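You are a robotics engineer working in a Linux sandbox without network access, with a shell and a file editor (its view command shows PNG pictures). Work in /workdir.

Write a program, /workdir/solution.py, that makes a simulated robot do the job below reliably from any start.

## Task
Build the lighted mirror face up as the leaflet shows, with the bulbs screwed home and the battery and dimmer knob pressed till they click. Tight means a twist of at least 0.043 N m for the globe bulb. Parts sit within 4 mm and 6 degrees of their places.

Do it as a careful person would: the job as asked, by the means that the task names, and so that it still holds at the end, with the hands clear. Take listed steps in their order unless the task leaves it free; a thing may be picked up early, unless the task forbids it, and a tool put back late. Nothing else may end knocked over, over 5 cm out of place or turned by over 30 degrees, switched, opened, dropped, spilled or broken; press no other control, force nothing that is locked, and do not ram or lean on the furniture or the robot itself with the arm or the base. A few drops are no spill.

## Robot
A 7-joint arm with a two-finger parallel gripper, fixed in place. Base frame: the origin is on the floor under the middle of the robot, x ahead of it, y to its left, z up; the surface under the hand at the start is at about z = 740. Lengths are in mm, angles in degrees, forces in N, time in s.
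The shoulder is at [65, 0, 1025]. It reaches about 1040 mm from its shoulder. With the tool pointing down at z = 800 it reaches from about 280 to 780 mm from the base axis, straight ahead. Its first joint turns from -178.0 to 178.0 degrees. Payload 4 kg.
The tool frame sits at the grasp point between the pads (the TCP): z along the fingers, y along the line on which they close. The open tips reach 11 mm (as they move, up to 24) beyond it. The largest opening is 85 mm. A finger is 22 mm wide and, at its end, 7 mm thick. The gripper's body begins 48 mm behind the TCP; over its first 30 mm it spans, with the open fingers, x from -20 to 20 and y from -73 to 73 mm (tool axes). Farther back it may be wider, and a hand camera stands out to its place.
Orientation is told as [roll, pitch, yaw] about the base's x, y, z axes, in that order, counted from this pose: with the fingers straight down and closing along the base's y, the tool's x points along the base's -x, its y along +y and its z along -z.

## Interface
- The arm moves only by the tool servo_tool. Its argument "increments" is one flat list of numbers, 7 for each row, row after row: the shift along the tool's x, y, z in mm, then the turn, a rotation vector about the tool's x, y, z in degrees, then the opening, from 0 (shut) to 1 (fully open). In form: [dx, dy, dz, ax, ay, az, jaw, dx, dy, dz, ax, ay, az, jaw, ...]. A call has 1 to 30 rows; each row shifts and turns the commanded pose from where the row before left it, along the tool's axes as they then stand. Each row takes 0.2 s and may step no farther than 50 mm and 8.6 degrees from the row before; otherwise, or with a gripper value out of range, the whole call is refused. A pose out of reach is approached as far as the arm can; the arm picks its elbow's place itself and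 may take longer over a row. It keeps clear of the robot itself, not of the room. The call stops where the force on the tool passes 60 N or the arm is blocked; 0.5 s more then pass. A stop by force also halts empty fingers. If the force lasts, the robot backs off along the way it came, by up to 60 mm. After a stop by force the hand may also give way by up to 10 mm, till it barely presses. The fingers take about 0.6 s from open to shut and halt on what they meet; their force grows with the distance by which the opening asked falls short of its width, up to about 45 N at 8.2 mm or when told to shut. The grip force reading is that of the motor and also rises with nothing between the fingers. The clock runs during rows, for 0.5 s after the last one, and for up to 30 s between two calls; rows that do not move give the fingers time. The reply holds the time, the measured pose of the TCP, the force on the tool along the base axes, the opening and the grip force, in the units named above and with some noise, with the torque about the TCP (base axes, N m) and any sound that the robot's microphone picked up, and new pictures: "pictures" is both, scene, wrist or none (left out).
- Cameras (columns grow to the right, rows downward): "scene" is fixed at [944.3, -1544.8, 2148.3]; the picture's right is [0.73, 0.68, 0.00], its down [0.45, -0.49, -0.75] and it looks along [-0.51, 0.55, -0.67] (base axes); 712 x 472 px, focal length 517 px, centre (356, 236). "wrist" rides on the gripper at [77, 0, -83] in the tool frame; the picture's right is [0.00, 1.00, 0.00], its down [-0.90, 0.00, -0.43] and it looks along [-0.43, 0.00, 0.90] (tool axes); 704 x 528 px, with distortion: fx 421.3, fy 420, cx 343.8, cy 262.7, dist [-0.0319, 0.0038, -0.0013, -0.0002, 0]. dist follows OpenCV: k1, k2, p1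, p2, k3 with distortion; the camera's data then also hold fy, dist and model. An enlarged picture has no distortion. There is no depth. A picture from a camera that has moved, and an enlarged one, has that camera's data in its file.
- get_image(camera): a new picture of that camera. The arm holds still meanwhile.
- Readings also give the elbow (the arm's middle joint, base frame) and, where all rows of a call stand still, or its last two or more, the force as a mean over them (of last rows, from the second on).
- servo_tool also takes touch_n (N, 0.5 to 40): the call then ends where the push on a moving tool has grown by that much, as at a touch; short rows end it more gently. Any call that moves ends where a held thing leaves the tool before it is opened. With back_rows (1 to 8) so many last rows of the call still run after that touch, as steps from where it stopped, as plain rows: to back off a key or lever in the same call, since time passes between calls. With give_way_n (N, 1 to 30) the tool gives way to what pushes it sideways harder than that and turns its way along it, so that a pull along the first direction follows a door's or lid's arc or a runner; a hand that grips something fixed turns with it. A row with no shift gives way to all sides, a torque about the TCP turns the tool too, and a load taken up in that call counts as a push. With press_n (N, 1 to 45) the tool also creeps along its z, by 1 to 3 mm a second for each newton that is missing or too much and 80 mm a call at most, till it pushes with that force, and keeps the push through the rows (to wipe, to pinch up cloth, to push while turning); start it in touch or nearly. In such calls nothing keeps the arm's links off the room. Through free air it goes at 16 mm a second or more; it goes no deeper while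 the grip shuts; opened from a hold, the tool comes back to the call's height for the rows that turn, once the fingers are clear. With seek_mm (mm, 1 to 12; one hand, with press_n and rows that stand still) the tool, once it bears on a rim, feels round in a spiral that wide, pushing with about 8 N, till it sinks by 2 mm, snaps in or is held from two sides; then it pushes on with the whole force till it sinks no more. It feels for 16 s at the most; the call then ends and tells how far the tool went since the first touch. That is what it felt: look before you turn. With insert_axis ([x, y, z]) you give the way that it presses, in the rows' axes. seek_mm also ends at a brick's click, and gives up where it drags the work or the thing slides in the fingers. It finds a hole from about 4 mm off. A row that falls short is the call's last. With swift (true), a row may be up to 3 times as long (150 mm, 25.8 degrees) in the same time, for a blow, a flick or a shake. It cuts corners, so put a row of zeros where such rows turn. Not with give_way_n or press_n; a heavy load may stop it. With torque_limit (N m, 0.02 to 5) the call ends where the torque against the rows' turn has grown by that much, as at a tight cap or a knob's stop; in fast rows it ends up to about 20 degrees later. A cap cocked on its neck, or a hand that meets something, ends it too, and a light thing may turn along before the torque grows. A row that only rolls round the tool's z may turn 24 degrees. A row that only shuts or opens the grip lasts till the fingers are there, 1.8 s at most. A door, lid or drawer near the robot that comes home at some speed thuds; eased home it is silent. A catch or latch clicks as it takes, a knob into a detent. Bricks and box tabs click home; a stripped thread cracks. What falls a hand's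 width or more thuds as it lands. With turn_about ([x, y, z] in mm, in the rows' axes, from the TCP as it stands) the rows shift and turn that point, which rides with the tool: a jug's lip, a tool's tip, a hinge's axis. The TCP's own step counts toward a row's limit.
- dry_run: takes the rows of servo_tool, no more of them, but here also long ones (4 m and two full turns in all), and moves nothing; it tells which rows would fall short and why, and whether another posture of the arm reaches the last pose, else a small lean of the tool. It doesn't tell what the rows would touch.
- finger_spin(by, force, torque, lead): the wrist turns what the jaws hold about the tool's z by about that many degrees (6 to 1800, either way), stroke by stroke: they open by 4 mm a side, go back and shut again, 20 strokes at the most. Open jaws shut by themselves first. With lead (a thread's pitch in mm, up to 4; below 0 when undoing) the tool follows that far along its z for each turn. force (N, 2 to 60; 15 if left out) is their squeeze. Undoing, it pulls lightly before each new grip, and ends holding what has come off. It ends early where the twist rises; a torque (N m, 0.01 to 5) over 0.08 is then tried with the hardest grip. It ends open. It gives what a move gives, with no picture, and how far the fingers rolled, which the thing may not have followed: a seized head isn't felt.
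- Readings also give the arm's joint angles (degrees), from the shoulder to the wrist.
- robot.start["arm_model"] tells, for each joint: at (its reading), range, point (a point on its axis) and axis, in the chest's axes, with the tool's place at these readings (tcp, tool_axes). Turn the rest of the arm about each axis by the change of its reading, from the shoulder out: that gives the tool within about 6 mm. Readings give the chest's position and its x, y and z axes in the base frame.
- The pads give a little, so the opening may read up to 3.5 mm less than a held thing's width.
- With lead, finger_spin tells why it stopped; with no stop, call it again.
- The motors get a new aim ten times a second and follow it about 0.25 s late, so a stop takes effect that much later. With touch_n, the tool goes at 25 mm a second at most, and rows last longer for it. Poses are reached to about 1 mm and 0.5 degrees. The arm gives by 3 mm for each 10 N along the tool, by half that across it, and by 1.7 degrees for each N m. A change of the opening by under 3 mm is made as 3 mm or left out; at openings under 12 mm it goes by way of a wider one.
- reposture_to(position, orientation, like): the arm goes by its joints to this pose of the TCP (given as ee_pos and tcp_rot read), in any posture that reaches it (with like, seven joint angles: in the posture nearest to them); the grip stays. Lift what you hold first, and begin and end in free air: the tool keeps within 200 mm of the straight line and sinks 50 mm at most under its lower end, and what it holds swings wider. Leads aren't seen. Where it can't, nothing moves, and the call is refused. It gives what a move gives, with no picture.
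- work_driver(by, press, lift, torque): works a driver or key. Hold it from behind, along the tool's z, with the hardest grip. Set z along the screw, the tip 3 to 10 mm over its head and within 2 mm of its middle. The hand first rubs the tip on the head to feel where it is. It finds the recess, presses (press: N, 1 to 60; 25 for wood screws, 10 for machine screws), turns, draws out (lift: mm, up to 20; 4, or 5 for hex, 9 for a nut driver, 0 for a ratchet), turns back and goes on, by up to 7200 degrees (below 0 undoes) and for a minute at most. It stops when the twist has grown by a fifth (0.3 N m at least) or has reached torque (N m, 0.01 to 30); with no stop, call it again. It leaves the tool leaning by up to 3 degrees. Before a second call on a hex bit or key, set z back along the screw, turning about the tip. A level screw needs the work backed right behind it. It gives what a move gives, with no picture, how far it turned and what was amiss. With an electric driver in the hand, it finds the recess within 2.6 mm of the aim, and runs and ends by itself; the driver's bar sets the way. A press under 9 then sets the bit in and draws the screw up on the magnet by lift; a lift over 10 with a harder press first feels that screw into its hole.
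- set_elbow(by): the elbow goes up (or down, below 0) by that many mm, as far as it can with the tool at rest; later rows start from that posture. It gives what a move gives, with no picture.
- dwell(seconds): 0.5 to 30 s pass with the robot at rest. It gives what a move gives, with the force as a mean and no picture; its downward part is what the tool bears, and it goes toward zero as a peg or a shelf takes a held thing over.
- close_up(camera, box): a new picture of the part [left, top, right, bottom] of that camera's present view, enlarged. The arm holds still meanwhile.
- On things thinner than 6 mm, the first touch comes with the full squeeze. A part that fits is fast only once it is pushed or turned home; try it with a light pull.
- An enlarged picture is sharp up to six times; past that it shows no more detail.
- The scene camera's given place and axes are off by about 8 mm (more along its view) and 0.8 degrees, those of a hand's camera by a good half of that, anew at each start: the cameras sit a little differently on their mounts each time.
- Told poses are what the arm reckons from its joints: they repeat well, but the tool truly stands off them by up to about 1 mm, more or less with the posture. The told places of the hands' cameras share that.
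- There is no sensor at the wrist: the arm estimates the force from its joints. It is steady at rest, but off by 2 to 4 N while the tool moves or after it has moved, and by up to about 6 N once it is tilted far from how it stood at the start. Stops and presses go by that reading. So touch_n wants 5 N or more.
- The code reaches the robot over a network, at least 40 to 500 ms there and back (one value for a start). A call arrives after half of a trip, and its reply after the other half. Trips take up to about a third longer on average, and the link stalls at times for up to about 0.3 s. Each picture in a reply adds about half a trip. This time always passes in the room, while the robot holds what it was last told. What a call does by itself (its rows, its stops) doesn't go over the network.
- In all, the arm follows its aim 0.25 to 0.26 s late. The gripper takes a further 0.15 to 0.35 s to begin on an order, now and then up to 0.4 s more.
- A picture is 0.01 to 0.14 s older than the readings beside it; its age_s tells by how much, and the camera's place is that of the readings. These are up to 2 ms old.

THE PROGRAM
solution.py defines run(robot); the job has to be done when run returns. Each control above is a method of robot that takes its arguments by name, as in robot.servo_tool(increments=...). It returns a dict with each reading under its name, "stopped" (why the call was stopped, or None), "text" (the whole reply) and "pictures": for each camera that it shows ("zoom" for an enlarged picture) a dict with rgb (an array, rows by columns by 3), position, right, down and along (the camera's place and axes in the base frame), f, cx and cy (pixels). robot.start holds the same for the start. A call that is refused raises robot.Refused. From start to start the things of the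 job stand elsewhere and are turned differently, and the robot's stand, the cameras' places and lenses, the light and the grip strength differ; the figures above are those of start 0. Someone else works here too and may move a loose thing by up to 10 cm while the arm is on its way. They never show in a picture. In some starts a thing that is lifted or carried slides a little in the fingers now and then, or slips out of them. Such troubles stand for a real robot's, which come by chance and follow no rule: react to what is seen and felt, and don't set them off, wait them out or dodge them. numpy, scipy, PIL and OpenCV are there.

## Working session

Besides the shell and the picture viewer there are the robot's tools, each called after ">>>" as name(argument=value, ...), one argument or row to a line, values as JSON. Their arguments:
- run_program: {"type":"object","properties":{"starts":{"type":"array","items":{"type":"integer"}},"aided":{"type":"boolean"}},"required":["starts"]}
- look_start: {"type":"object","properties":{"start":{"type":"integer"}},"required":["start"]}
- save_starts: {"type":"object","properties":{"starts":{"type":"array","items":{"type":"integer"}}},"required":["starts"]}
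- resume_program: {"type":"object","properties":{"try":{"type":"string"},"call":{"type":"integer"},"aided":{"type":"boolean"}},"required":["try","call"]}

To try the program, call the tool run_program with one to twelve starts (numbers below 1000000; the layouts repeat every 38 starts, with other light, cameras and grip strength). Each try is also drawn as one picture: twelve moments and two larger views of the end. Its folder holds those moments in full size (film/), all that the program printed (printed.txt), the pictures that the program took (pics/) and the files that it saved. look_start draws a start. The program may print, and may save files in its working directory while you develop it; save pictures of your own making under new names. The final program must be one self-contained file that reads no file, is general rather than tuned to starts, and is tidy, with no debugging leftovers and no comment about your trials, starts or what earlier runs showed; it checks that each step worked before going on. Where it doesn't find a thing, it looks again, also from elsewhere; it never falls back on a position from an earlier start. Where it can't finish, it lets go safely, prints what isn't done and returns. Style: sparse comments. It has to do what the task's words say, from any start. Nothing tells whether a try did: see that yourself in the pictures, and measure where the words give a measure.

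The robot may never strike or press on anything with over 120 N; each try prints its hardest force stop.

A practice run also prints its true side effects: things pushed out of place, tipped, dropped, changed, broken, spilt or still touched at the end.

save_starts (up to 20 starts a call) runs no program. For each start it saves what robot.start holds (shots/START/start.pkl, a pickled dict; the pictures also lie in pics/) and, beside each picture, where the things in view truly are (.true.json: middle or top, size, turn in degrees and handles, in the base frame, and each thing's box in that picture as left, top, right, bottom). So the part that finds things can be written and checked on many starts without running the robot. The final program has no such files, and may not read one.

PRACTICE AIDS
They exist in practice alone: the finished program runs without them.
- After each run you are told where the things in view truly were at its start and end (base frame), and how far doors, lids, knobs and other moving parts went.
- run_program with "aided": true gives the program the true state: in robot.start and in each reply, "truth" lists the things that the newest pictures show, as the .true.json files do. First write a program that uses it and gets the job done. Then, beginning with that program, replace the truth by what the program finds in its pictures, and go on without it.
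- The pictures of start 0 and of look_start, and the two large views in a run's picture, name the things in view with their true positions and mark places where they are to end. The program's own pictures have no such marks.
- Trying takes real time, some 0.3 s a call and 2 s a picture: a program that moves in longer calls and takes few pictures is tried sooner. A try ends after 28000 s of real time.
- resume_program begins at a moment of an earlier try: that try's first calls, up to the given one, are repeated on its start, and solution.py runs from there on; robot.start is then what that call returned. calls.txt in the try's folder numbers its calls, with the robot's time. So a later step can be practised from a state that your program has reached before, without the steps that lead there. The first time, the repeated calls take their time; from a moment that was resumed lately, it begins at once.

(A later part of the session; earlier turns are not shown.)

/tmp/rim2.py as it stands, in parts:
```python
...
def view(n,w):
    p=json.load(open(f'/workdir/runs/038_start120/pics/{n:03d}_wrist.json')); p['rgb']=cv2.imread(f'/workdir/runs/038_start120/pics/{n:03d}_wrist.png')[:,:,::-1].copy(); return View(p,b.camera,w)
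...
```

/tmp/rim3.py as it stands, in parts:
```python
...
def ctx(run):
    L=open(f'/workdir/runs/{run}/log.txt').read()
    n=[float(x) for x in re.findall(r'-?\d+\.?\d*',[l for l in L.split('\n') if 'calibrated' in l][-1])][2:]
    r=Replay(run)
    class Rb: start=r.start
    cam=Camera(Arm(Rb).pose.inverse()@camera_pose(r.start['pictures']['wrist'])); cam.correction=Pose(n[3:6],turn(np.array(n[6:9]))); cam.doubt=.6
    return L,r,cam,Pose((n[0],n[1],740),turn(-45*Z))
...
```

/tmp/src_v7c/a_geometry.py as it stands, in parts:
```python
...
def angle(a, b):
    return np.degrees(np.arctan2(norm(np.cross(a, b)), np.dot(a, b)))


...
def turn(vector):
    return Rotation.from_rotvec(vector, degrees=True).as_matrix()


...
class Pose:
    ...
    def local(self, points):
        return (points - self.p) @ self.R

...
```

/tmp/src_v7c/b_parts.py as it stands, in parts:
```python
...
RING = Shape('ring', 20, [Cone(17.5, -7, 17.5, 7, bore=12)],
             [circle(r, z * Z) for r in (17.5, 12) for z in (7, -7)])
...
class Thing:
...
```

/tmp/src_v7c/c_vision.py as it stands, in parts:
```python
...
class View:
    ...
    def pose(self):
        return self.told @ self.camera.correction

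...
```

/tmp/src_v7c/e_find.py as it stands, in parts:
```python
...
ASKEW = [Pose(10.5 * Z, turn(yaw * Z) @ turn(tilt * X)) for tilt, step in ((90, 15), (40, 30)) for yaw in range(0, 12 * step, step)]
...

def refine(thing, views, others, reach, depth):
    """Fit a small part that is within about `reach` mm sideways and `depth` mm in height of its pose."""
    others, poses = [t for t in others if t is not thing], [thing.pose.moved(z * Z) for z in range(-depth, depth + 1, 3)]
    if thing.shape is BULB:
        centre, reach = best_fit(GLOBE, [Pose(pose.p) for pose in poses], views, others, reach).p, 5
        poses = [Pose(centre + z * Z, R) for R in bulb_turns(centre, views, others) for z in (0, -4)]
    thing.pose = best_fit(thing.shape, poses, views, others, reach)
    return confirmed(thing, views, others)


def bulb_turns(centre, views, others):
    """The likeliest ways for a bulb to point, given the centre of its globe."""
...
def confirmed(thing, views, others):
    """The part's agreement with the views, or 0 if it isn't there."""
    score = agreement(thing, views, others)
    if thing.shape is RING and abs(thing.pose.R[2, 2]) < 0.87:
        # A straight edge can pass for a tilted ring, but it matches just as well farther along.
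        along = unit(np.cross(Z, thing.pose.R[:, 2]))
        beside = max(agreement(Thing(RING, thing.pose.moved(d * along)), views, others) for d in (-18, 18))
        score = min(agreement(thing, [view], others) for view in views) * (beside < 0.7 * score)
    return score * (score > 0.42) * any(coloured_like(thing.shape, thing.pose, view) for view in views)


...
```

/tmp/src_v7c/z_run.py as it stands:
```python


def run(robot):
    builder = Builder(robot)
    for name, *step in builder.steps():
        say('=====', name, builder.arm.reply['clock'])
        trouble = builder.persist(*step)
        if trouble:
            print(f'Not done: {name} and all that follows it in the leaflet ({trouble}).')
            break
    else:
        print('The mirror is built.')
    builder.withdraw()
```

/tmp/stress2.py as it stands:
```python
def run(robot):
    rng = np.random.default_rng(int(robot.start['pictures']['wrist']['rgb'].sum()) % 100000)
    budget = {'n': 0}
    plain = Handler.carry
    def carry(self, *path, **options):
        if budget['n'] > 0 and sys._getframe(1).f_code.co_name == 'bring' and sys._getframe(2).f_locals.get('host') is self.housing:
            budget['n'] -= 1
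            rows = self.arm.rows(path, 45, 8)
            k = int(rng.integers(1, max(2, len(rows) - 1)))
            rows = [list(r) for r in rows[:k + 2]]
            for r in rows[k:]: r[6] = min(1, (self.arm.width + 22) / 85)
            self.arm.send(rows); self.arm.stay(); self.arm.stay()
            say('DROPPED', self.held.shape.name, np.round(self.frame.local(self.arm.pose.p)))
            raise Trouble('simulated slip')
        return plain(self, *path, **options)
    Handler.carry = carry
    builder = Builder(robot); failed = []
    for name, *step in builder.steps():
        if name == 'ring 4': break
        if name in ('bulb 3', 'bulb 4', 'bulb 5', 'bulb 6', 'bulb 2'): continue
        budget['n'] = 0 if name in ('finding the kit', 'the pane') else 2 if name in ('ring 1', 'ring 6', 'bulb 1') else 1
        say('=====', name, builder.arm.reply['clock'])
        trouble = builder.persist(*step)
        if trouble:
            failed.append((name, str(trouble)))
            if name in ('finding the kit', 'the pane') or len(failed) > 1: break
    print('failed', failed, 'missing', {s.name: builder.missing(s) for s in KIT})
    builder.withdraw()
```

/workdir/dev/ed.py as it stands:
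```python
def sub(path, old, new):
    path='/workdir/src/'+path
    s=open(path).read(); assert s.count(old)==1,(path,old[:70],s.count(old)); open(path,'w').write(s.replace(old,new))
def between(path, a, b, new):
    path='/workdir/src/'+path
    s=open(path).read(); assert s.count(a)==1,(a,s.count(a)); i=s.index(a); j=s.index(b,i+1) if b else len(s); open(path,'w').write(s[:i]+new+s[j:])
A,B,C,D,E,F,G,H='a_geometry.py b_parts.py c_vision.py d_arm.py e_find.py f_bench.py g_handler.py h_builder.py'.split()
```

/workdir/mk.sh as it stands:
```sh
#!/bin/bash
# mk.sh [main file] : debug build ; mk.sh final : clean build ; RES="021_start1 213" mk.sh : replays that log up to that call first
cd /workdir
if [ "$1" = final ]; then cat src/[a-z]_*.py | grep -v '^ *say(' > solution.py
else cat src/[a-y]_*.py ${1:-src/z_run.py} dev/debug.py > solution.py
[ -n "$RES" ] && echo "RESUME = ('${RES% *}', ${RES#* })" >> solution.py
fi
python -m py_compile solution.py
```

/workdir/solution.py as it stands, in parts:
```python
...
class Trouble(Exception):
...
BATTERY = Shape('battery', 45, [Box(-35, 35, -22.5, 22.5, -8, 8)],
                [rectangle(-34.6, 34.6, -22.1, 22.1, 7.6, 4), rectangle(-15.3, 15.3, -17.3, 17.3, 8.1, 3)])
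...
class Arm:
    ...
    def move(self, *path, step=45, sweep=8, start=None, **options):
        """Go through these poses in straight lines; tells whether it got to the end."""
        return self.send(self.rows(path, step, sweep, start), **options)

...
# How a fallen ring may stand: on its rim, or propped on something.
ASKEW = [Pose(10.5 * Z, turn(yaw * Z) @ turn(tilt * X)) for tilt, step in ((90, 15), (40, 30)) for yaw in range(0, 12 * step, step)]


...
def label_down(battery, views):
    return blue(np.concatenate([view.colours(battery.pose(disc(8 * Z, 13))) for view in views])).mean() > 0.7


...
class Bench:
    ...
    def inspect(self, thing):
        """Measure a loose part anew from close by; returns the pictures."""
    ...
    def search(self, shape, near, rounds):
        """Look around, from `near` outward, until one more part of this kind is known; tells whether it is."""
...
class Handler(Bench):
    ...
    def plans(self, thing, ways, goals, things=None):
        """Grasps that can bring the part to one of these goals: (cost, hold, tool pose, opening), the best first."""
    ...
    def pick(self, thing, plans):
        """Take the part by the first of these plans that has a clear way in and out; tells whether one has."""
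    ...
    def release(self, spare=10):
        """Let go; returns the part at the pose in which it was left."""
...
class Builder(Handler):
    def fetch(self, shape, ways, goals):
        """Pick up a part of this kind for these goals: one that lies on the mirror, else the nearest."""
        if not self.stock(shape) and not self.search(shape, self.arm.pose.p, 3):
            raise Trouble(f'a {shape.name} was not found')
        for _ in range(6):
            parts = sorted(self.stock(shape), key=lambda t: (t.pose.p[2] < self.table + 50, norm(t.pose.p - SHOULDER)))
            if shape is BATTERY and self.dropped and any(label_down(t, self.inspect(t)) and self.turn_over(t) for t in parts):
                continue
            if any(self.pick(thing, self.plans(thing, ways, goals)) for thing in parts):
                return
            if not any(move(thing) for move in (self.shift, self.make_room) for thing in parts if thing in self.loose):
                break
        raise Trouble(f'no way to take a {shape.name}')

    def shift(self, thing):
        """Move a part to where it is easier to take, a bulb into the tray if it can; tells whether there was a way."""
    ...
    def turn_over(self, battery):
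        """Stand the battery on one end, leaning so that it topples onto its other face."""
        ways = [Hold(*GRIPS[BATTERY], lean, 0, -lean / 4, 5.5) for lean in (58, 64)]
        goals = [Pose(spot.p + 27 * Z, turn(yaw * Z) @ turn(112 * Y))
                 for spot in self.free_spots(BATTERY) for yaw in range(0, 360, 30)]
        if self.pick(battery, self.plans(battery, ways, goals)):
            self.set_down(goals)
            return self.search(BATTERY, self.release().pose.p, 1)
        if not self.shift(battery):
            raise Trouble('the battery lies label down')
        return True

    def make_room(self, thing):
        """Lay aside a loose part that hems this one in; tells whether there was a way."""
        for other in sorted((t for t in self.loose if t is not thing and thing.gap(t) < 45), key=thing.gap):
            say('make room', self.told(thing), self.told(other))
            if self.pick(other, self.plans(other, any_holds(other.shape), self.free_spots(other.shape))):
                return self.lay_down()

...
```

>>> resume_program(
  try="runs/049_start209",
  call=237,
  aided=true,
)

```text
start 209: the program ran to its end; ended at 1241 s after 240 calls; force stops 0; side effects: none; picture: runs/050_start209/film.png
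truly, at the start (base frame, mm): mirror housing middle [436.0, 436.0, 777.0], turned -45.0 degrees; mirror pane middle [209.0, 626.0, 771.0], turned -45.0 degrees; trim ring middle [656.0, 96.0, 753.0], turned 59.0 degrees; trim ring middle [565.0, 207.0, 753.0], turned -45.0 degrees; trim ring middle [613.0, 159.0, 753.0], turned -45.0 degrees; trim ring middle [371.0, 221.0, 750.0], turned -176.0 degrees; trim ring middle [505.0, 164.0, 753.0], turned -165.0 degrees; trim ring middle [552.0, 95.0, 753.0], turned 53.0 degrees; battery pack middle [310.0, 327.0, 754.0], turned -58.0 degrees; globe bulb middle [510.0, 253.0, 762.0], turned -49.0 degrees; globe bulb middle [616.0, 255.0, 775.0], turned -45.0 degrees; globe bulb middle [665.0, 206.0, 775.0], turned -45.0 degrees; globe bulb middle [763.0, 310.0, 757.0], turned 46.0 degrees; globe bulb middle [665.0, 305.0, 775.0], turned -45.0 degrees; globe bulb middle [715.0, 255.0, 775.0], turned -45.0 degrees; project board middle [411.0, 411.0, 755.0], turned -45.0 degrees
truly, at the end (base frame, mm): mirror housing middle [436.0, 436.0, 777.0], turned -45.0 degrees; mirror pane middle [436.0, 437.0, 787.0], turned -45.0 degrees; trim ring middle [656.0, 96.0, 753.0], turned 59.0 degrees; trim ring middle [361.0, 511.0, 796.0], turned -51.0 degrees; trim ring middle [613.0, 159.0, 753.0], turned -45.0 degrees; trim ring middle [410.0, 558.0, 796.0], turned -139.0 degrees; trim ring middle [588.0, 227.0, 753.0], turned 61.0 degrees; trim ring middle [558.0, 410.0, 796.0], turned 40.0 degrees; globe bulb middle [541.0, 185.0, 762.0], turned -74.0 degrees; globe bulb middle [616.0, 255.0, 775.0], turned -45.0 degrees; globe bulb middle [665.0, 206.0, 775.0], turned -45.0 degrees; globe bulb middle [763.0, 310.0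, 757.0], turned 46.0 degrees; globe bulb middle [665.0, 305.0, 775.0], turned -45.0 degrees; globe bulb middle [715.0, 255.0, 775.0], turned -45.0 degrees; black dimmer knob middle [194.0, 397.0, 748.0], turned -19.0 degrees; project board middle [411.0, 411.0, 755.0], turned -45.0 degrees
failed [] missing {'battery': 0, 'bulb': 0, 'ring': 0, 'knob': 0}
```

```bash
cd /workdir; d=$(ls -d runs/*_start209 | tail -1); awk '{n=substr($1,2)+0; if(n>=237) print}' $d/log.txt | grep -v -E "firm|level|track|way out|^\S+ found *$" | cut -c1-170
```

```text
[237] DROPPED ring [191. -36. 117.]
[237] TROUBLE install Trouble('simulated slip') 
[241] gone bulb@[175 -73  25] t69
[241] found bulb@[ 259 -105   26] t70/68 err[-0.5 -0.5  1. ]
[292] found ring@[-82  94  64] t46
[297] not verified ring@[-90  99  62] t55
[312] found ring@[-149   75   63] t43
[317] not verified ring@[-134   72   58] t48/0 err[-18.5  21.9   1.9]
[320] found ring@[-149   75   63] t43
[325] not verified ring@[-134   71   58] t43/0 err[-18.6  21.8   2. ]
[328] found ring@[268 -52  26] t29/38 err[ 1.6 -0.7  3.5]
[333] not verified ring@[267 -53  22] t0/38 err[-0.6 -0.3 -0.4]
[339] found ring@[273 -48  33] t91/38 err[ 7.6 -0.7 10.7]
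[344] not verified ring@[272 -29  33] t95/38 err[20.3 13.1 10.6]
[347] found ring@[264 -42  23] t90/38 err[5.8 9.3 0.5]
[352] not verified ring@[254 -28  13] t92/38 err[ 9.1 26.4 -8.8]
[373] in seat ring@[105  69  56] t0 0.11 0.11 [-0.56  0.43  0.54]
[378] in seat ring@[106  69  51] t0 0.29 0.29 [ 0.3   0.07 -5.28]
[378] cocked ring@[108  66  65] t23 0.25
[381] pick ring@[ 322 -159   13] t0/0 err[-1.  -0.4 -0.2] 0.76 moved [0.01 0.31 0.02] lean 0.0 jaw 50 roll -55.85 ease 74.93
[384] gripped 34.5 [ 0.15  0.   19.87]
[388] in hand ring@[ 49  82 127] t0/0 err[-0.  -0.8  0.2] [0.72 0.64] change [-0.11 -0.    0.12] [ 0.14  0.08 -0.  ]
[391] in hand ring@[105  69 102] t0/0 err[ 0.2 -1.1  0.2] [0.73 0.65] change [ 0.24 -0.04 -0.25] [ 0.13  0.02 -0.  ]
[394] lowered [-0.2   0.23  0.96] False [1.9, 0.7, 2.1]
[397] in seat ring@[105  69  57] t1/0 err[ 0.4 -0.5  0.8] 0.73 0.73 [-0.21  0.28  0.89]
[397] ===== ring 3 1114.5
[400] in seat ring@[-105    1   54] t0 0.17 0.17 [-0.09 -0.39 -2.  ]
[405] in seat ring@[-105    1   53] t0 0.24 0.24 [-0.08  0.55 -3.34]
[405] cocked ring@[-110    5   67] t44 0.26
[408] pick ring@[253 -70  12] t0/0 err[-0.5 -0.6 -0.9] 0.5 moved [-0.23 -0.1  -0.3 ] lean 0.0 jaw 50 roll 22.78 ease 68.9
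[416] inspected ring@[245 -70  13] t0/0 err[-0.9 -0.5 -0. ]
[416] TROUBLE install Trouble('the fingers were stopped on their way to the ring') 
[420] in seat ring@[-105    0   55] t0 0.18 0.18 [ 0.19 -1.06 -0.44]
[425] in seat ring@[-105    1   53] t0 0.23 0.23 [-0.13  0.48 -2.6 ]
[425] cocked ring@[-111   -2   66] t46 0.21
[428] pick ring@[245 -70  13] t0/0 err[-0.6 -0.7 -0.2] 0.62 moved [ 0.22 -0.14 -0.16] lean 0.0 jaw 50 roll 36.97 ease 69.23
[436] inspected ring@[237 -72  13] t0/0 err[-0.3 -0.8  0.1]
[436] found ring@[255 -40  13] t0/0 err[-0.8 -0.7  0.3]
[436] TROUBLE install Trouble('the fingers were stopped on their way to the ring') 
[440] pick ring@[237 -73  13] t0/0 err[-0.3 -0.9 -0.1] 0.67 moved [ 0.03 -0.11 -0.24] lean 0.0 jaw 50 roll 21.28 ease 69.95
[443] gripped 34.8 [-0.39  0.   19.7 ]
[448] DROPPED ring [ 39. -44. 162.]
[448] TROUBLE install Trouble('simulated slip') 
[452] found ring@[ 53 -44  60] t0/0 err[-1.6 -1.   3.6]
[457] inspected ring@[ 54 -44  56] t0/0 err[-0.5 -1.1  0.1]
[460] pick ring@[ 54 -43  56] t0/0 err[-0.2 -0.9 -0.1] 0.58 moved [ 0.34  0.18 -0.14] lean 0.0 jaw 50 roll -89.5 ease 65.52
[463] gripped 34.8 [ 0.55  0.   20.47]
[467] in hand ring@[-160  -14  125] t0/0 err[ 0.2 -0.   0.2] [0.83 0.75] change [-0.46 -0.07 -0.4 ] [-0.05  0.29  0.  ]
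[470] in hand ring@[-105    0  104] t0/0 err[ 0.  -0.8 -0.4] [0.81 0.73] change [ 0.28 -0.03 -0.31] [ 0.07 -0.32  0.  ]
[473] lowered [-0.3   0.15  1.21] False [0.3, 0.8, 2.2]
[476] in seat ring@[-106    1   56] t0/0 err[ 0.5 -0.8 -0. ] 0.67 0.67 [-0.47  0.26  0.22]
[477] real time 1136.7 cpu 660.65
```

```bash
cd /workdir && cat > /tmp/e4.py <<'E'
exec(open('/workdir/dev/ed.py').read())
sub(E,'''def refine(thing, views, others, reach, depth):''','''def tilted_ring(thing):
    return thing.shape is RING and abs(thing.pose.R[2, 2]) < 0.92


def refine(thing, views, others, reach, depth):''')
sub(E,'''for R in bulb_turns(centre, views, others) for z in (0, -4)]
''','''for R in bulb_turns(centre, views, others) for z in (0, -4)]
    elif tilted_ring(thing):
        poses += [Pose(pose.p, stance.R) for pose in poses[::2] for stance in ASKEW]
''')
sub(E,'''    if thing.shape is RING and abs(thing.pose.R[2, 2]) < 0.87:''','''    if tilted_ring(thing):''')
E
python /tmp/e4.py; cat > /tmp/rim5.py <<'E'
exec(open('/tmp/rim3.py').read().split('ims=[]')[0])
def test(run,i,p,tilt):
    L,r,cam,F=ctx(run); idx=[j for j in range(i-1,i-8,-1) if r.calls[j][0]=='get_image'][:2]; vs=[r.view(j,cam) for j in idx]
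    t=Thing(RING,Pose(F(p),turn(tilt*X))); t0=time.time(); s=refine(t,vs,[],16,6)
    print(run,i,np.round(F.local(t.pose.p)),round(angle(t.pose.R[:,2],Z)),'=>',round(s,2),round(time.time()-t0,1))
print('true')
for a in (('050_start209',333,(268,-52,26),29),('050_start209',344,(273,-48,33),90),('050_start209',352,(264,-42,23),90),('046_start202',1101,(-96,-135,21),90),('046_start203',336,(-132,-31,67),90)): test(*a)
print('false')
for a in (('050_start209',297,(-82,94,64),46),('050_start209',317,(-149,75,63),43),('049_start209',350,(3,-234,11),90),('049_start207',375,(388,-231,26),90)): test(*a)
E
python /tmp/rim5.py
```

```text
trueTraceback (most recent call last):
  File "/tmp/rim5.py", line 7, in <module>
    for a in (('050_start209',333,(268,-52,26),29),('050_start209',344,(273,-48,33),90),('050_start209',352,(264,-42,23),90),('046_start202',1101,(-96,-135,21),90),('046_start203',336,(-132,-31,67),90)): test(*a)
                                                                                                                                                                                                            ~~~~^^^^
  File "/tmp/rim5.py", line 3, in test
    L,r,cam,F=ctx(run); idx=[j for j in range(i-1,i-8,-1) if r.calls[j][0]=='get_image'][:2]; vs=[r.view(j,cam) for j in idx]
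              ~~~^^^^^
  File "<string>", line 9, in ctx
KeyError: 'wrist'
```

```bash
cd /workdir && sed -i "s/    class Rb: start=r.start/    r.start=Replay('049_start209').start if run[:3]=='050' else r.start\n    class Rb: start=r.start/" /tmp/rim3.py && python /tmp/rim5.py
```

```text
true
050_start209 333 [267. -54.  22.] 39 => 0.7 1.6
050_start209 344 [267. -54.  21.] 38 => 0.68 1.3
050_start209 352 [267. -54.  21.] 38 => 0.69 1.5
046_start202 1101 [ -96. -135.   21.] 87 => 0.61 1.4
046_start203 336 [-133.  -31.   67.] 91 => 0.63 1.5
false
050_start209 297 [-93. 104.  52.] 91 => 0.0 1.5
050_start209 317 [-147.   81.   52.] 97 => 0.0 1.4
049_start209 350 [  13. -232.   21.] 99 => 0.0 1.3
049_start207 375 [ 386. -235.   26.] 88 => 0.0 1.7
```

```bash
cd /workdir && cp -r src /tmp/src_v7d && sed -e "s/        if name in ('bulb 3'/        if name == 'ring 5': break\n        if name in ('bulb 3'/" -e "s/if budget\['n'\] > 0 and/if len(CALLS) < 237 and budget['n'] > 0 and/" dev/stress.py > /tmp/stress2.py && RES="049_start209 237" ./mk.sh /tmp/stress2.py
```

```text
(no output)
```

>>> resume_program(
  try="runs/049_start209",
  call=237,
  aided=true,
)

```text
start 209: the program ran to its end; ended at 957 s after 159 calls; force stops 0; side effects: none; picture: runs/051_start209/film.png
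truly, at the start (base frame, mm): mirror housing middle [436.0, 436.0, 777.0], turned -45.0 degrees; mirror pane middle [209.0, 626.0, 771.0], turned -45.0 degrees; trim ring middle [656.0, 96.0, 753.0], turned 59.0 degrees; trim ring middle [565.0, 207.0, 753.0], turned -45.0 degrees; trim ring middle [613.0, 159.0, 753.0], turned -45.0 degrees; trim ring middle [371.0, 221.0, 750.0], turned -176.0 degrees; trim ring middle [505.0, 164.0, 753.0], turned -165.0 degrees; trim ring middle [552.0, 95.0, 753.0], turned 53.0 degrees; battery pack middle [310.0, 327.0, 754.0], turned -58.0 degrees; globe bulb middle [510.0, 253.0, 762.0], turned -49.0 degrees; globe bulb middle [616.0, 255.0, 775.0], turned -45.0 degrees; globe bulb middle [665.0, 206.0, 775.0], turned -45.0 degrees; globe bulb middle [763.0, 310.0, 757.0], turned 46.0 degrees; globe bulb middle [665.0, 305.0, 775.0], turned -45.0 degrees; globe bulb middle [715.0, 255.0, 775.0], turned -45.0 degrees; project board middle [411.0, 411.0, 755.0], turned -45.0 degrees
truly, at the end (base frame, mm): mirror housing middle [436.0, 436.0, 777.0], turned -45.0 degrees; mirror pane middle [436.0, 437.0, 787.0], turned -45.0 degrees; trim ring middle [656.0, 96.0, 753.0], turned 59.0 degrees; trim ring middle [510.0, 362.0, 796.0], turned -150.0 degrees; trim ring middle [614.0, 158.0, 753.0], turned -45.0 degrees; trim ring middle [410.0, 558.0, 796.0], turned -139.0 degrees; trim ring middle [361.0, 510.0, 796.0], turned 143.0 degrees; trim ring middle [558.0, 410.0, 796.0], turned 39.0 degrees; globe bulb middle [541.0, 185.0, 762.0], turned -74.0 degrees; globe bulb middle [616.0, 255.0, 775.0], turned -45.0 degrees; globe bulb middle [665.0, 206.0, 775.0], turned -45.0 degrees; globe bulb middle [763.0, 310.0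, 757.0], turned 46.0 degrees; globe bulb middle [665.0, 305.0, 775.0], turned -45.0 degrees; globe bulb middle [715.0, 255.0, 775.0], turned -45.0 degrees; black dimmer knob middle [194.0, 397.0, 748.0], turned -19.0 degrees; project board middle [411.0, 411.0, 755.0], turned -45.0 degrees
failed [] missing {'battery': 0, 'bulb': 0, 'ring': 0, 'knob': 0}
```

```bash
cd /workdir; d=$(ls -d runs/*_start209 | tail -1); awk '{n=substr($1,2)+0; if(n>=237) print}' $d/log.txt | grep -v -E "firm|level|track|way out|in hand|^\S+ found *$" | cut -c1-170
```

```text
[237] DROPPED ring [191. -36. 117.]
[237] TROUBLE install Trouble('simulated slip') 
[241] gone bulb@[175 -73  25] t69
[241] found bulb@[ 259 -105   25] t69/68 err[-0.3 -0.7  0.4]
[292] found ring@[-85 100  58] t46
[297] not verified ring@[-92 105  59] t92
[306] found ring@[-137   71   66] t42
[311] not verified ring@[-123   75   54] t91/0 err[-8.5 16.6 -2.3]
[317] found ring@[-144   69   69] t43
[322] not verified ring@[-145   68   68] t93
[325] found ring@[-144   69   69] t43
[330] not verified ring@[-145   66   64] t99
[333] found ring@[268 -52  24] t34/38 err[ 0.8 -0.3  1.9]
[338] inspected ring@[267 -54  23] t38/38 err[-0.6 -1.   0.7]
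[341] pick ring@[ 322 -159   13] t0/0 err[-0.7 -0.6 -0.2] 0.74 moved [ 0.32  0.08 -0.03] lean 0.0 jaw 50 roll -55.85 ease 74.93
[344] gripped 34.5 [ 0.15  0.   19.72]
[354] lowered [-0.06 -0.43  0.55] False [-0.3, 0.8, 1.4]
[357] in seat ring@[105  69  57] t0/0 err[ 0.3 -0.8  0.7] 0.74 0.74 [-0.16 -0.22  0.82]
[357] ===== ring 3 893.2
[360] pick ring@[267 -53  22] t38/38 err[-0.1 -0.9 -0. ] 0.73 moved [ 0.5   0.11 -0.69] lean 12.0 jaw 50 roll 13.65 ease 13.38
[363] gripped 34.8 [-0.55  0.   19.42]
[373] lowered [-0.48  0.03  2.43] False [1.8, 0.9, 2.1]
[376] in seat ring@[-105    0   57] t0/0 err[ 0.3 -0.6  0.8] 0.78 0.78 [-0.32 -0.43  0.92]
[376] ===== ring 4 922.8
[379] pick ring@[253 -70  13] t0/0 err[-0.5 -0.7 -0.4] 0.69 moved [-0.22 -0.15  0.13] lean 0.0 jaw 50 roll 22.78 ease 68.9
[382] gripped 34.8 [-0.21  0.   19.84]
[392] lowered [-0.1   0.34  1.79] False [2.2, -1.1, 1.5]
[395] in seat ring@[105   1  56] t1/0 err[-0.1 -0.9  0.3] 0.76 0.76 [-0.08  0.04  0.37]
[396] real time 1211.91 cpu 847.57
```

```bash
cd /workdir && ./mk.sh final && python /tmp/lint.py; grep -n -E "say\(|traceback|pickle|open\(|truth|import " solution.py; grep -n "#" solution.py | cut -c1-150; awk 'length>125{print FILENAME": "FNR": "length}' solution.py; wc -l solution.py; python -m pyflakes solution.py 2>&1 | head; diff /tmp/final_v6.py solution.py | grep -c '^[<>]'
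```

```text
unused def run
unused var silhouette eye
unused var silhouette eye
597 132
1423 126
2:from functools import cached_property
3:from itertools import combinations, islice, product
5:import cv2
6:import numpy as np
7:from scipy.optimize import least_squares
8:from scipy.spatial.transform import Rotation
17:# ---------------------------------------------------------------- geometry (mm, degrees)
89:# A curve is an array of (point, tangent) pairs.
180:# ---------------------------------------------------------------- the parts of the kit
197:# Flat parts have their origin in the middle of their top, small parts in their middle, the bulb in its globe's.
210:# In the tray's frame: the mat, the pane's rails, and the space beyond the end of the bench.
299:# ---------------------------------------------------------------- seeing
503:# ---------------------------------------------------------------- the arm
592:# ---------------------------------------------------------------- finding things
596:# How a fallen ring may stand: on its rim, or propped on something.
772:        # A straight edge can pass for a tilted ring, but it matches just as well farther along.
795:# ---------------------------------------------------------------- moving and looking about the bench
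1056:# ---------------------------------------------------------------- picking up and putting down
1058:# Width between the pads, and how far the TCP stays behind the part's origin.
1372:# ---------------------------------------------------------------- building the mirror
solution.py: 597: 132
solution.py: 1423: 126
1800 solution.py
python3.13: No module named pyflakes
170
```

```bash
cd /workdir && cat > /tmp/e5.py <<'E'
exec(open('/workdir/dev/ed.py').read())
sub(E,'''ASKEW = [Pose(10.5 * Z, turn(yaw * Z) @ turn(tilt * X)) for tilt, step in ((90, 15), (40, 30)) for yaw in range(0, 12 * step, step)]''',
'''ASKEW = [Pose(10.5 * Z, turn(yaw * Z) @ turn(tilt * X))
         for tilt, yaws in ((90, range(0, 180, 15)), (40, range(0, 360, 30))) for yaw in yaws]''')
between(H,'''            if shape is BATTERY and self.dropped and any(''','''        raise Trouble(f'no way to take a {shape.name}')''',
'''            if shape is BATTERY and self.dropped and parts and label_down(parts[0], self.inspect(parts[0])):
                self.turn_over(parts[0])
            elif any(self.pick(thing, self.plans(thing, ways, goals)) for thing in parts):
                return
            elif not any(move(thing) for move in (self.shift, self.make_room) for thing in parts if thing in self.loose):
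                break
''')
between(H,'''            return self.search(BATTERY, self.release().pose.p, 1)''','''    def make_room(''','''            self.search(BATTERY, self.release().pose.p, 1)
        else:
            self.shift(battery)

''')
E
python /tmp/e5.py; ./mk.sh final && python /tmp/lint.py; diff /tmp/final_v6.py solution.py
```

```text
unused def run
unused var silhouette eye
unused var silhouette eye
428,429c428,429
< def sightings(shape, view, places, floor):
<     """The spots, best first, within 30 mm of these poses where the shape's outline scores above `floor`."""
---
> def sightings(shape, view, places, floor, stance=Pose()):
>     """The spots, best first, within 30 mm of these places where the shape's outline scores above `floor`."""
433,435c433,435
<             shifts = grid(31, np.clip(2.4 / view.scale(place.p), 1, 2))
<             scores = scan(Thing(shape, place), [view], shifts @ place.R.T)
<             found += [(scores[i], place.moved(place.R @ shifts[i])) for i in np.argsort(-scores)[:60] if scores[i] > floor]
---
>             shifts, pose = grid(31, np.clip(2.4 / view.scale(place.p), 1, 2)) @ place.R.T, place @ stance
>             scores = scan(Thing(shape, pose), [view], shifts)
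>             found += [(scores[i], pose.moved(shifts[i])) for i in np.argsort(-scores)[:60] if scores[i] > floor]
595a596,598
> # How a fallen ring may stand: on its rim, or propped on something.
> ASKEW = [Pose(10.5 * Z, turn(yaw * Z) @ turn(tilt * X))
>          for tilt, yaws in ((90, range(0, 180, 15)), (40, range(0, 360, 30))) for yaw in yaws]
650c653
<     """Bulbs are evenly light, the knob is evenly dark, the battery is blue, and a ring is none of these."""
---
>     """Bulbs are evenly light, the knob is evenly dark, the battery is blue, and a ring's rim is golden."""
658c661,662
<     return {BULB: light, KNOB: dark, BATTERY: blue(typical), RING: not light}[shape]
---
>     golden = np.mean(colours[:, 2] < 0.33 * colours[:, 0]) > 0.35
>     return {BULB: light, KNOB: dark, BATTERY: blue(typical), RING: golden if abs(pose.R[2, 2]) < 0.5 else not light}[shape]
665c669,673
< def guesses(shape, view, frame, cells):
---
> def label_down(battery, views):
>     return blue(np.concatenate([view.colours(battery.pose(disc(8 * Z, 13))) for view in views])).mean() > 0.7
> 
> 
> def guesses(shape, view, frame, cells, stance=Pose()):
676c684
<         yield from sightings(GLOBE if shape is BULB else shape, view, places, 0.55)
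---
>         yield from sightings(GLOBE if shape is BULB else shape, view, places, 0.48 if stance in ASKEW else 0.55, stance)
731a740,743
> def tilted_ring(thing):
>     return thing.shape is RING and abs(thing.pose.R[2, 2]) < 0.92
> 
> 
737a750,751
>     elif tilted_ring(thing):
>         poses += [Pose(pose.p, stance.R) for pose in poses[::2] for stance in ASKEW]
755a770
>     """The part's agreement with the views, or 0 if it isn't there."""
756a772,776
>     if tilted_ring(thing):
>         # A straight edge can pass for a tilted ring, but it matches just as well farther along.
>         along = unit(np.cross(Z, thing.pose.R[:, 2]))
>         beside = max(agreement(Thing(RING, thing.pose.moved(d * along)), views, others) for d in (-18, 18))
>         score = min(agreement(thing, [view], others) for view in views) * (beside < 0.7 * score)
770c790,791
<             if score and all((t.shape is TRAY or thing.gap(t) > -5) and norm(t.pose.p - thing.pose.p) > 24 for t in others):
---
>             apart = all(norm(t.pose.p - thing.pose.p) > 24 for t in others if t.shape in KIT)
>             if score and apart and all(t.shape is TRAY or thing.gap(t) > -5 for t in others):
922a944,948
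>     def floors(self):
>         """The levels on which loose parts may lie, each with the cells to be searched."""
>         tops = [(self.housing, 120), (self.pane, 120), (self.tray, 60)] * self.dropped
>         return [(self.frame, CELLS), *[(top.pose.moved(-6 * Z), grid(reach, 60)[:, :2]) for top, reach in tops]]
> 
925,927d950
<         floors = [(self.frame, CELLS)]
<         if self.dropped:
<             floors += [(top.pose.moved(-6 * Z), grid(120, 60)[:, :2]) for top in (self.housing, self.pane)]
932c955,959
<         for shape in filter(self.missing, KIT):
---
>         for shape in KIT:
>             self.add_missing(shape, views, self.floors())
> 
>     def add_missing(self, shape, views, floors):
>         if self.missing(shape):
936a964,982
>     def inspect(self, thing):
>         """Measure a loose part anew from close by; returns the pictures."""
>         views = self.close_looks(thing.pose.p, thing)
>         if not refine(thing, views, self.things, 16, 6):
>             self.forget(thing)
>             self.take_stock(views)
>             raise Trouble(f'the {thing.shape.name} is not where it was')
>         self.take_stock(views)
>         return views
> 
>     def verify(self, thing):
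>         """Whether a closer look bears out a sighting; if not, the sighting is dropped."""
>         try:
>             self.inspect(thing)
>         except Trouble:
>             if thing in self.loose:
>                 self.forget(thing)
>         return thing in self.loose
> 
940c986
<         for swivel in (25, -45, 70)[:rounds]:
---
>         for again, swivel in enumerate((25, -45, 70)[:rounds]):
942c988
<                 views = views[-1:] + self.survey([spot], swivel)
---
>                 views, known = views[-1:] + self.survey([spot], swivel), self.stock(shape)
943a990,994
>                 if again and shape is RING:
>                     self.add_missing(RING, views, [(*floor, stance) for floor in self.floors() for stance in ASKEW])
>                 for thing in self.stock(shape):
>                     if thing in self.loose and thing not in known:
>                         self.verify(thing)
1029c1080,1082
<     return holds(shape, (0, 22, 45, 68, 90, 112) if shape is BULB else (0, 12, 24, 36))
---
>     leans = {BULB: (0, 22, 45, 68, 90, 112), RING: (0, 12, 24, 36, 48, 58)}.get(shape, (0, 12, 24, 36))
>     by_ends = [Hold(70, 12.5, 0, side, 4) for side in (90, 270) if shape is BATTERY]
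>     return holds(shape, leans) + by_ends
1045c1098,1099
<     return [pose @ Pose(R=turn(a * Z)) for a in range(0, 360, 180 if shape is BATTERY else 15)]
---
>     flips, spins = (0, 180) if shape is RING else (0,), range(0, 360, 180 if shape is BATTERY else 15)
>     return [pose @ Pose(R=turn(flip * X) @ turn(spin * Z)) for flip in flips for spin in spins]
1096,1103c1150,1166
<     def inspect(self, thing):
<         """Measure a loose part anew from close by."""
<         views = self.close_looks(thing.pose.p, thing)
<         if not refine(thing, views, self.things, 16, 6):
<             self.forget(thing)
<             self.take_stock(views)
<             raise Trouble(f'the {thing.shape.name} is not where it was')
<         self.take_stock(views)
---
>     def way_out(self, thing, tool, width):
>         """Shifts that raise the part, first drawing it from under the pane's edge if need be; None if it is caught."""
>         load, others = Thing(thing.shape, tool.inverse() @ thing.pose), self.but(thing)
> 
>         def gap(a, b, things=others):
>             return self.gaps([tool.moved(shift) for shift in np.linspace(a, b, 14)], width, things, load).min()
> 
>         overhead = gap(10 * Z, STANDOFF * Z, [self.pane])
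>         if overhead < 3:
>             least = min(gap(4 * Z, 4 * Z), 2) - 1
>             for distance, up, way in product((15, 30, 50, 80, 120), (4 * Z, 19 * Z), range(0, 360, 15)):
>                 out = up + distance * self.pane.pose.R @ toward(way)
>                 top = np.r_[out[:2], 70]
>                 if gap(out + 4 * Z, top) > 4 and min(gap(4 * Z, up), gap(up, out)) > least:
>                     if reachable(tool.moved(out), tool.moved(top)):
>                         return [up, out, top]
>         return [STANDOFF * Z] if overhead > 0 else None
1106c1169
<         """Take the part by the first of these plans that has a clear path; tells whether one has."""
---
>         """Take the part by the first of these plans that has a clear way in and out; tells whether one has."""
1110c1173,1174
<                 path = self.route(tool.back(STANDOFF), [tool])
---
>                 shifts = self.way_out(thing, tool, hold.width)
>                 path = shifts and self.route(tool.back(STANDOFF), [tool])
1114a1179
>                     self.carry(*[self.arm.pose.moved(shift) for shift in shifts], step=15 if len(shifts) == 1 else 5)
1142d1206
<         self.carry(self.arm.pose.moved(STANDOFF * Z), step=15)
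1285,1287c1349,1350
<     def lay_down(self):
<         spots = self.free_spots(self.held.shape)
<         goal = self.bring(spots if self.can_land(spots) else self.free_spots(self.held.shape, anyhow=True), HOVER)
---
>     def set_down(self, goals):
>         goal = self.bring(goals, HOVER)
1291a1355,1358
> 
>     def lay_down(self):
>         spots = self.free_spots(self.held.shape)
>         self.set_down(spots if self.can_land(spots) else self.free_spots(self.held.shape, anyhow=True))
1352c1419
<         """Pick up the part of this kind that is easiest to bring to the goals."""
---
>         """Pick up a part of this kind for these goals: one that lies on the mirror, else the nearest."""
1356,1357c1423,1426
<             parts = sorted(self.stock(shape), key=lambda t: norm(t.pose.p - SHOULDER))
<             if any(self.pick(thing, self.plans(thing, ways, goals)) for thing in parts):
---
>             parts = sorted(self.stock(shape), key=lambda t: (t.pose.p[2] < self.table + 50, norm(t.pose.p - SHOULDER)))
>             if shape is BATTERY and self.dropped and parts and label_down(parts[0], self.inspect(parts[0])):
>                 self.turn_over(parts[0])
>             elif any(self.pick(thing, self.plans(thing, ways, goals)) for thing in parts):
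1359c1428
<             if not any(self.shift(thing) for thing in parts if thing in self.loose):
---
>             elif not any(move(thing) for move in (self.shift, self.make_room) for thing in parts if thing in self.loose):
1379a1449,1465
>     def turn_over(self, battery):
>         """Stand the battery on one end, leaning so that it topples onto its other face."""
>         ways = [Hold(*GRIPS[BATTERY], lean, 0, -lean / 4, 5.5) for lean in (58, 64)]
>         goals = [Pose(spot.p + 27 * Z, turn(yaw * Z) @ turn(112 * Y))
>                  for spot in self.free_spots(BATTERY) for yaw in range(0, 360, 30)]
>         if self.pick(battery, self.plans(battery, ways, goals)):
>             self.set_down(goals)
>             self.search(BATTERY, self.release().pose.p, 1)
>         else:
>             self.shift(battery)
> 
>     def make_room(self, thing):
>         """Lay aside a loose part that hems this one in; tells whether there was a way."""
>         for other in sorted((t for t in self.loose if t is not thing and thing.gap(t) < 45), key=thing.gap):
>             if self.pick(other, self.plans(other, any_holds(other.shape), self.free_spots(other.shape))):
>                 return self.lay_down()
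> 
1409c1495
<         """Count a ring that hangs askew on its socket among the loose parts."""
---
>         """Count a ring that hangs askew on its socket, or leans on it, among the loose parts."""
1411c1497,1498
<         poses = [Pose(top, turn(tilt * toward(way))) for tilt in (18, 36) for way in range(0, 360, 30)]
---
>         poses = [Pose(top + out * toward(way) - out / 8 * Z, turn(tilt * toward(way + 90)))
>                  for tilt, out in ((18, 0), (36, 0), (36, 24)) for way in range(0, 360, 30)]
1423c1510,1513
<         shape, height = seat.shape, None
---
>         shape, place, height = seat.shape, self.housing.pose(seat.rest.p), None
>         for thing in self.stock(shape):
>             if norm(thing.pose.p - place) < 12:
>                 self.forget(thing)
1425c1515
<             height = self.measure(seat, self.look(self.housing.pose(seat.rest.p), 230))
---
>             height = self.measure(seat, self.look(place, 230))
1666c1756
<             self.search(lost.shape, self.arm.pose(lost.pose.p), 1)
---
>             self.search(lost.shape, self.arm.pose(lost.pose.p), 2)
```

```bash
cd /workdir && cp solution.py /tmp/final_v7.py && cp solution.py dev/final_v7.py && cp /tmp/final_v6.py dev/final_v6.py && rm -rf /tmp/src_v7 && cp -r src /tmp/src_v7
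```

```text
(no output)
```

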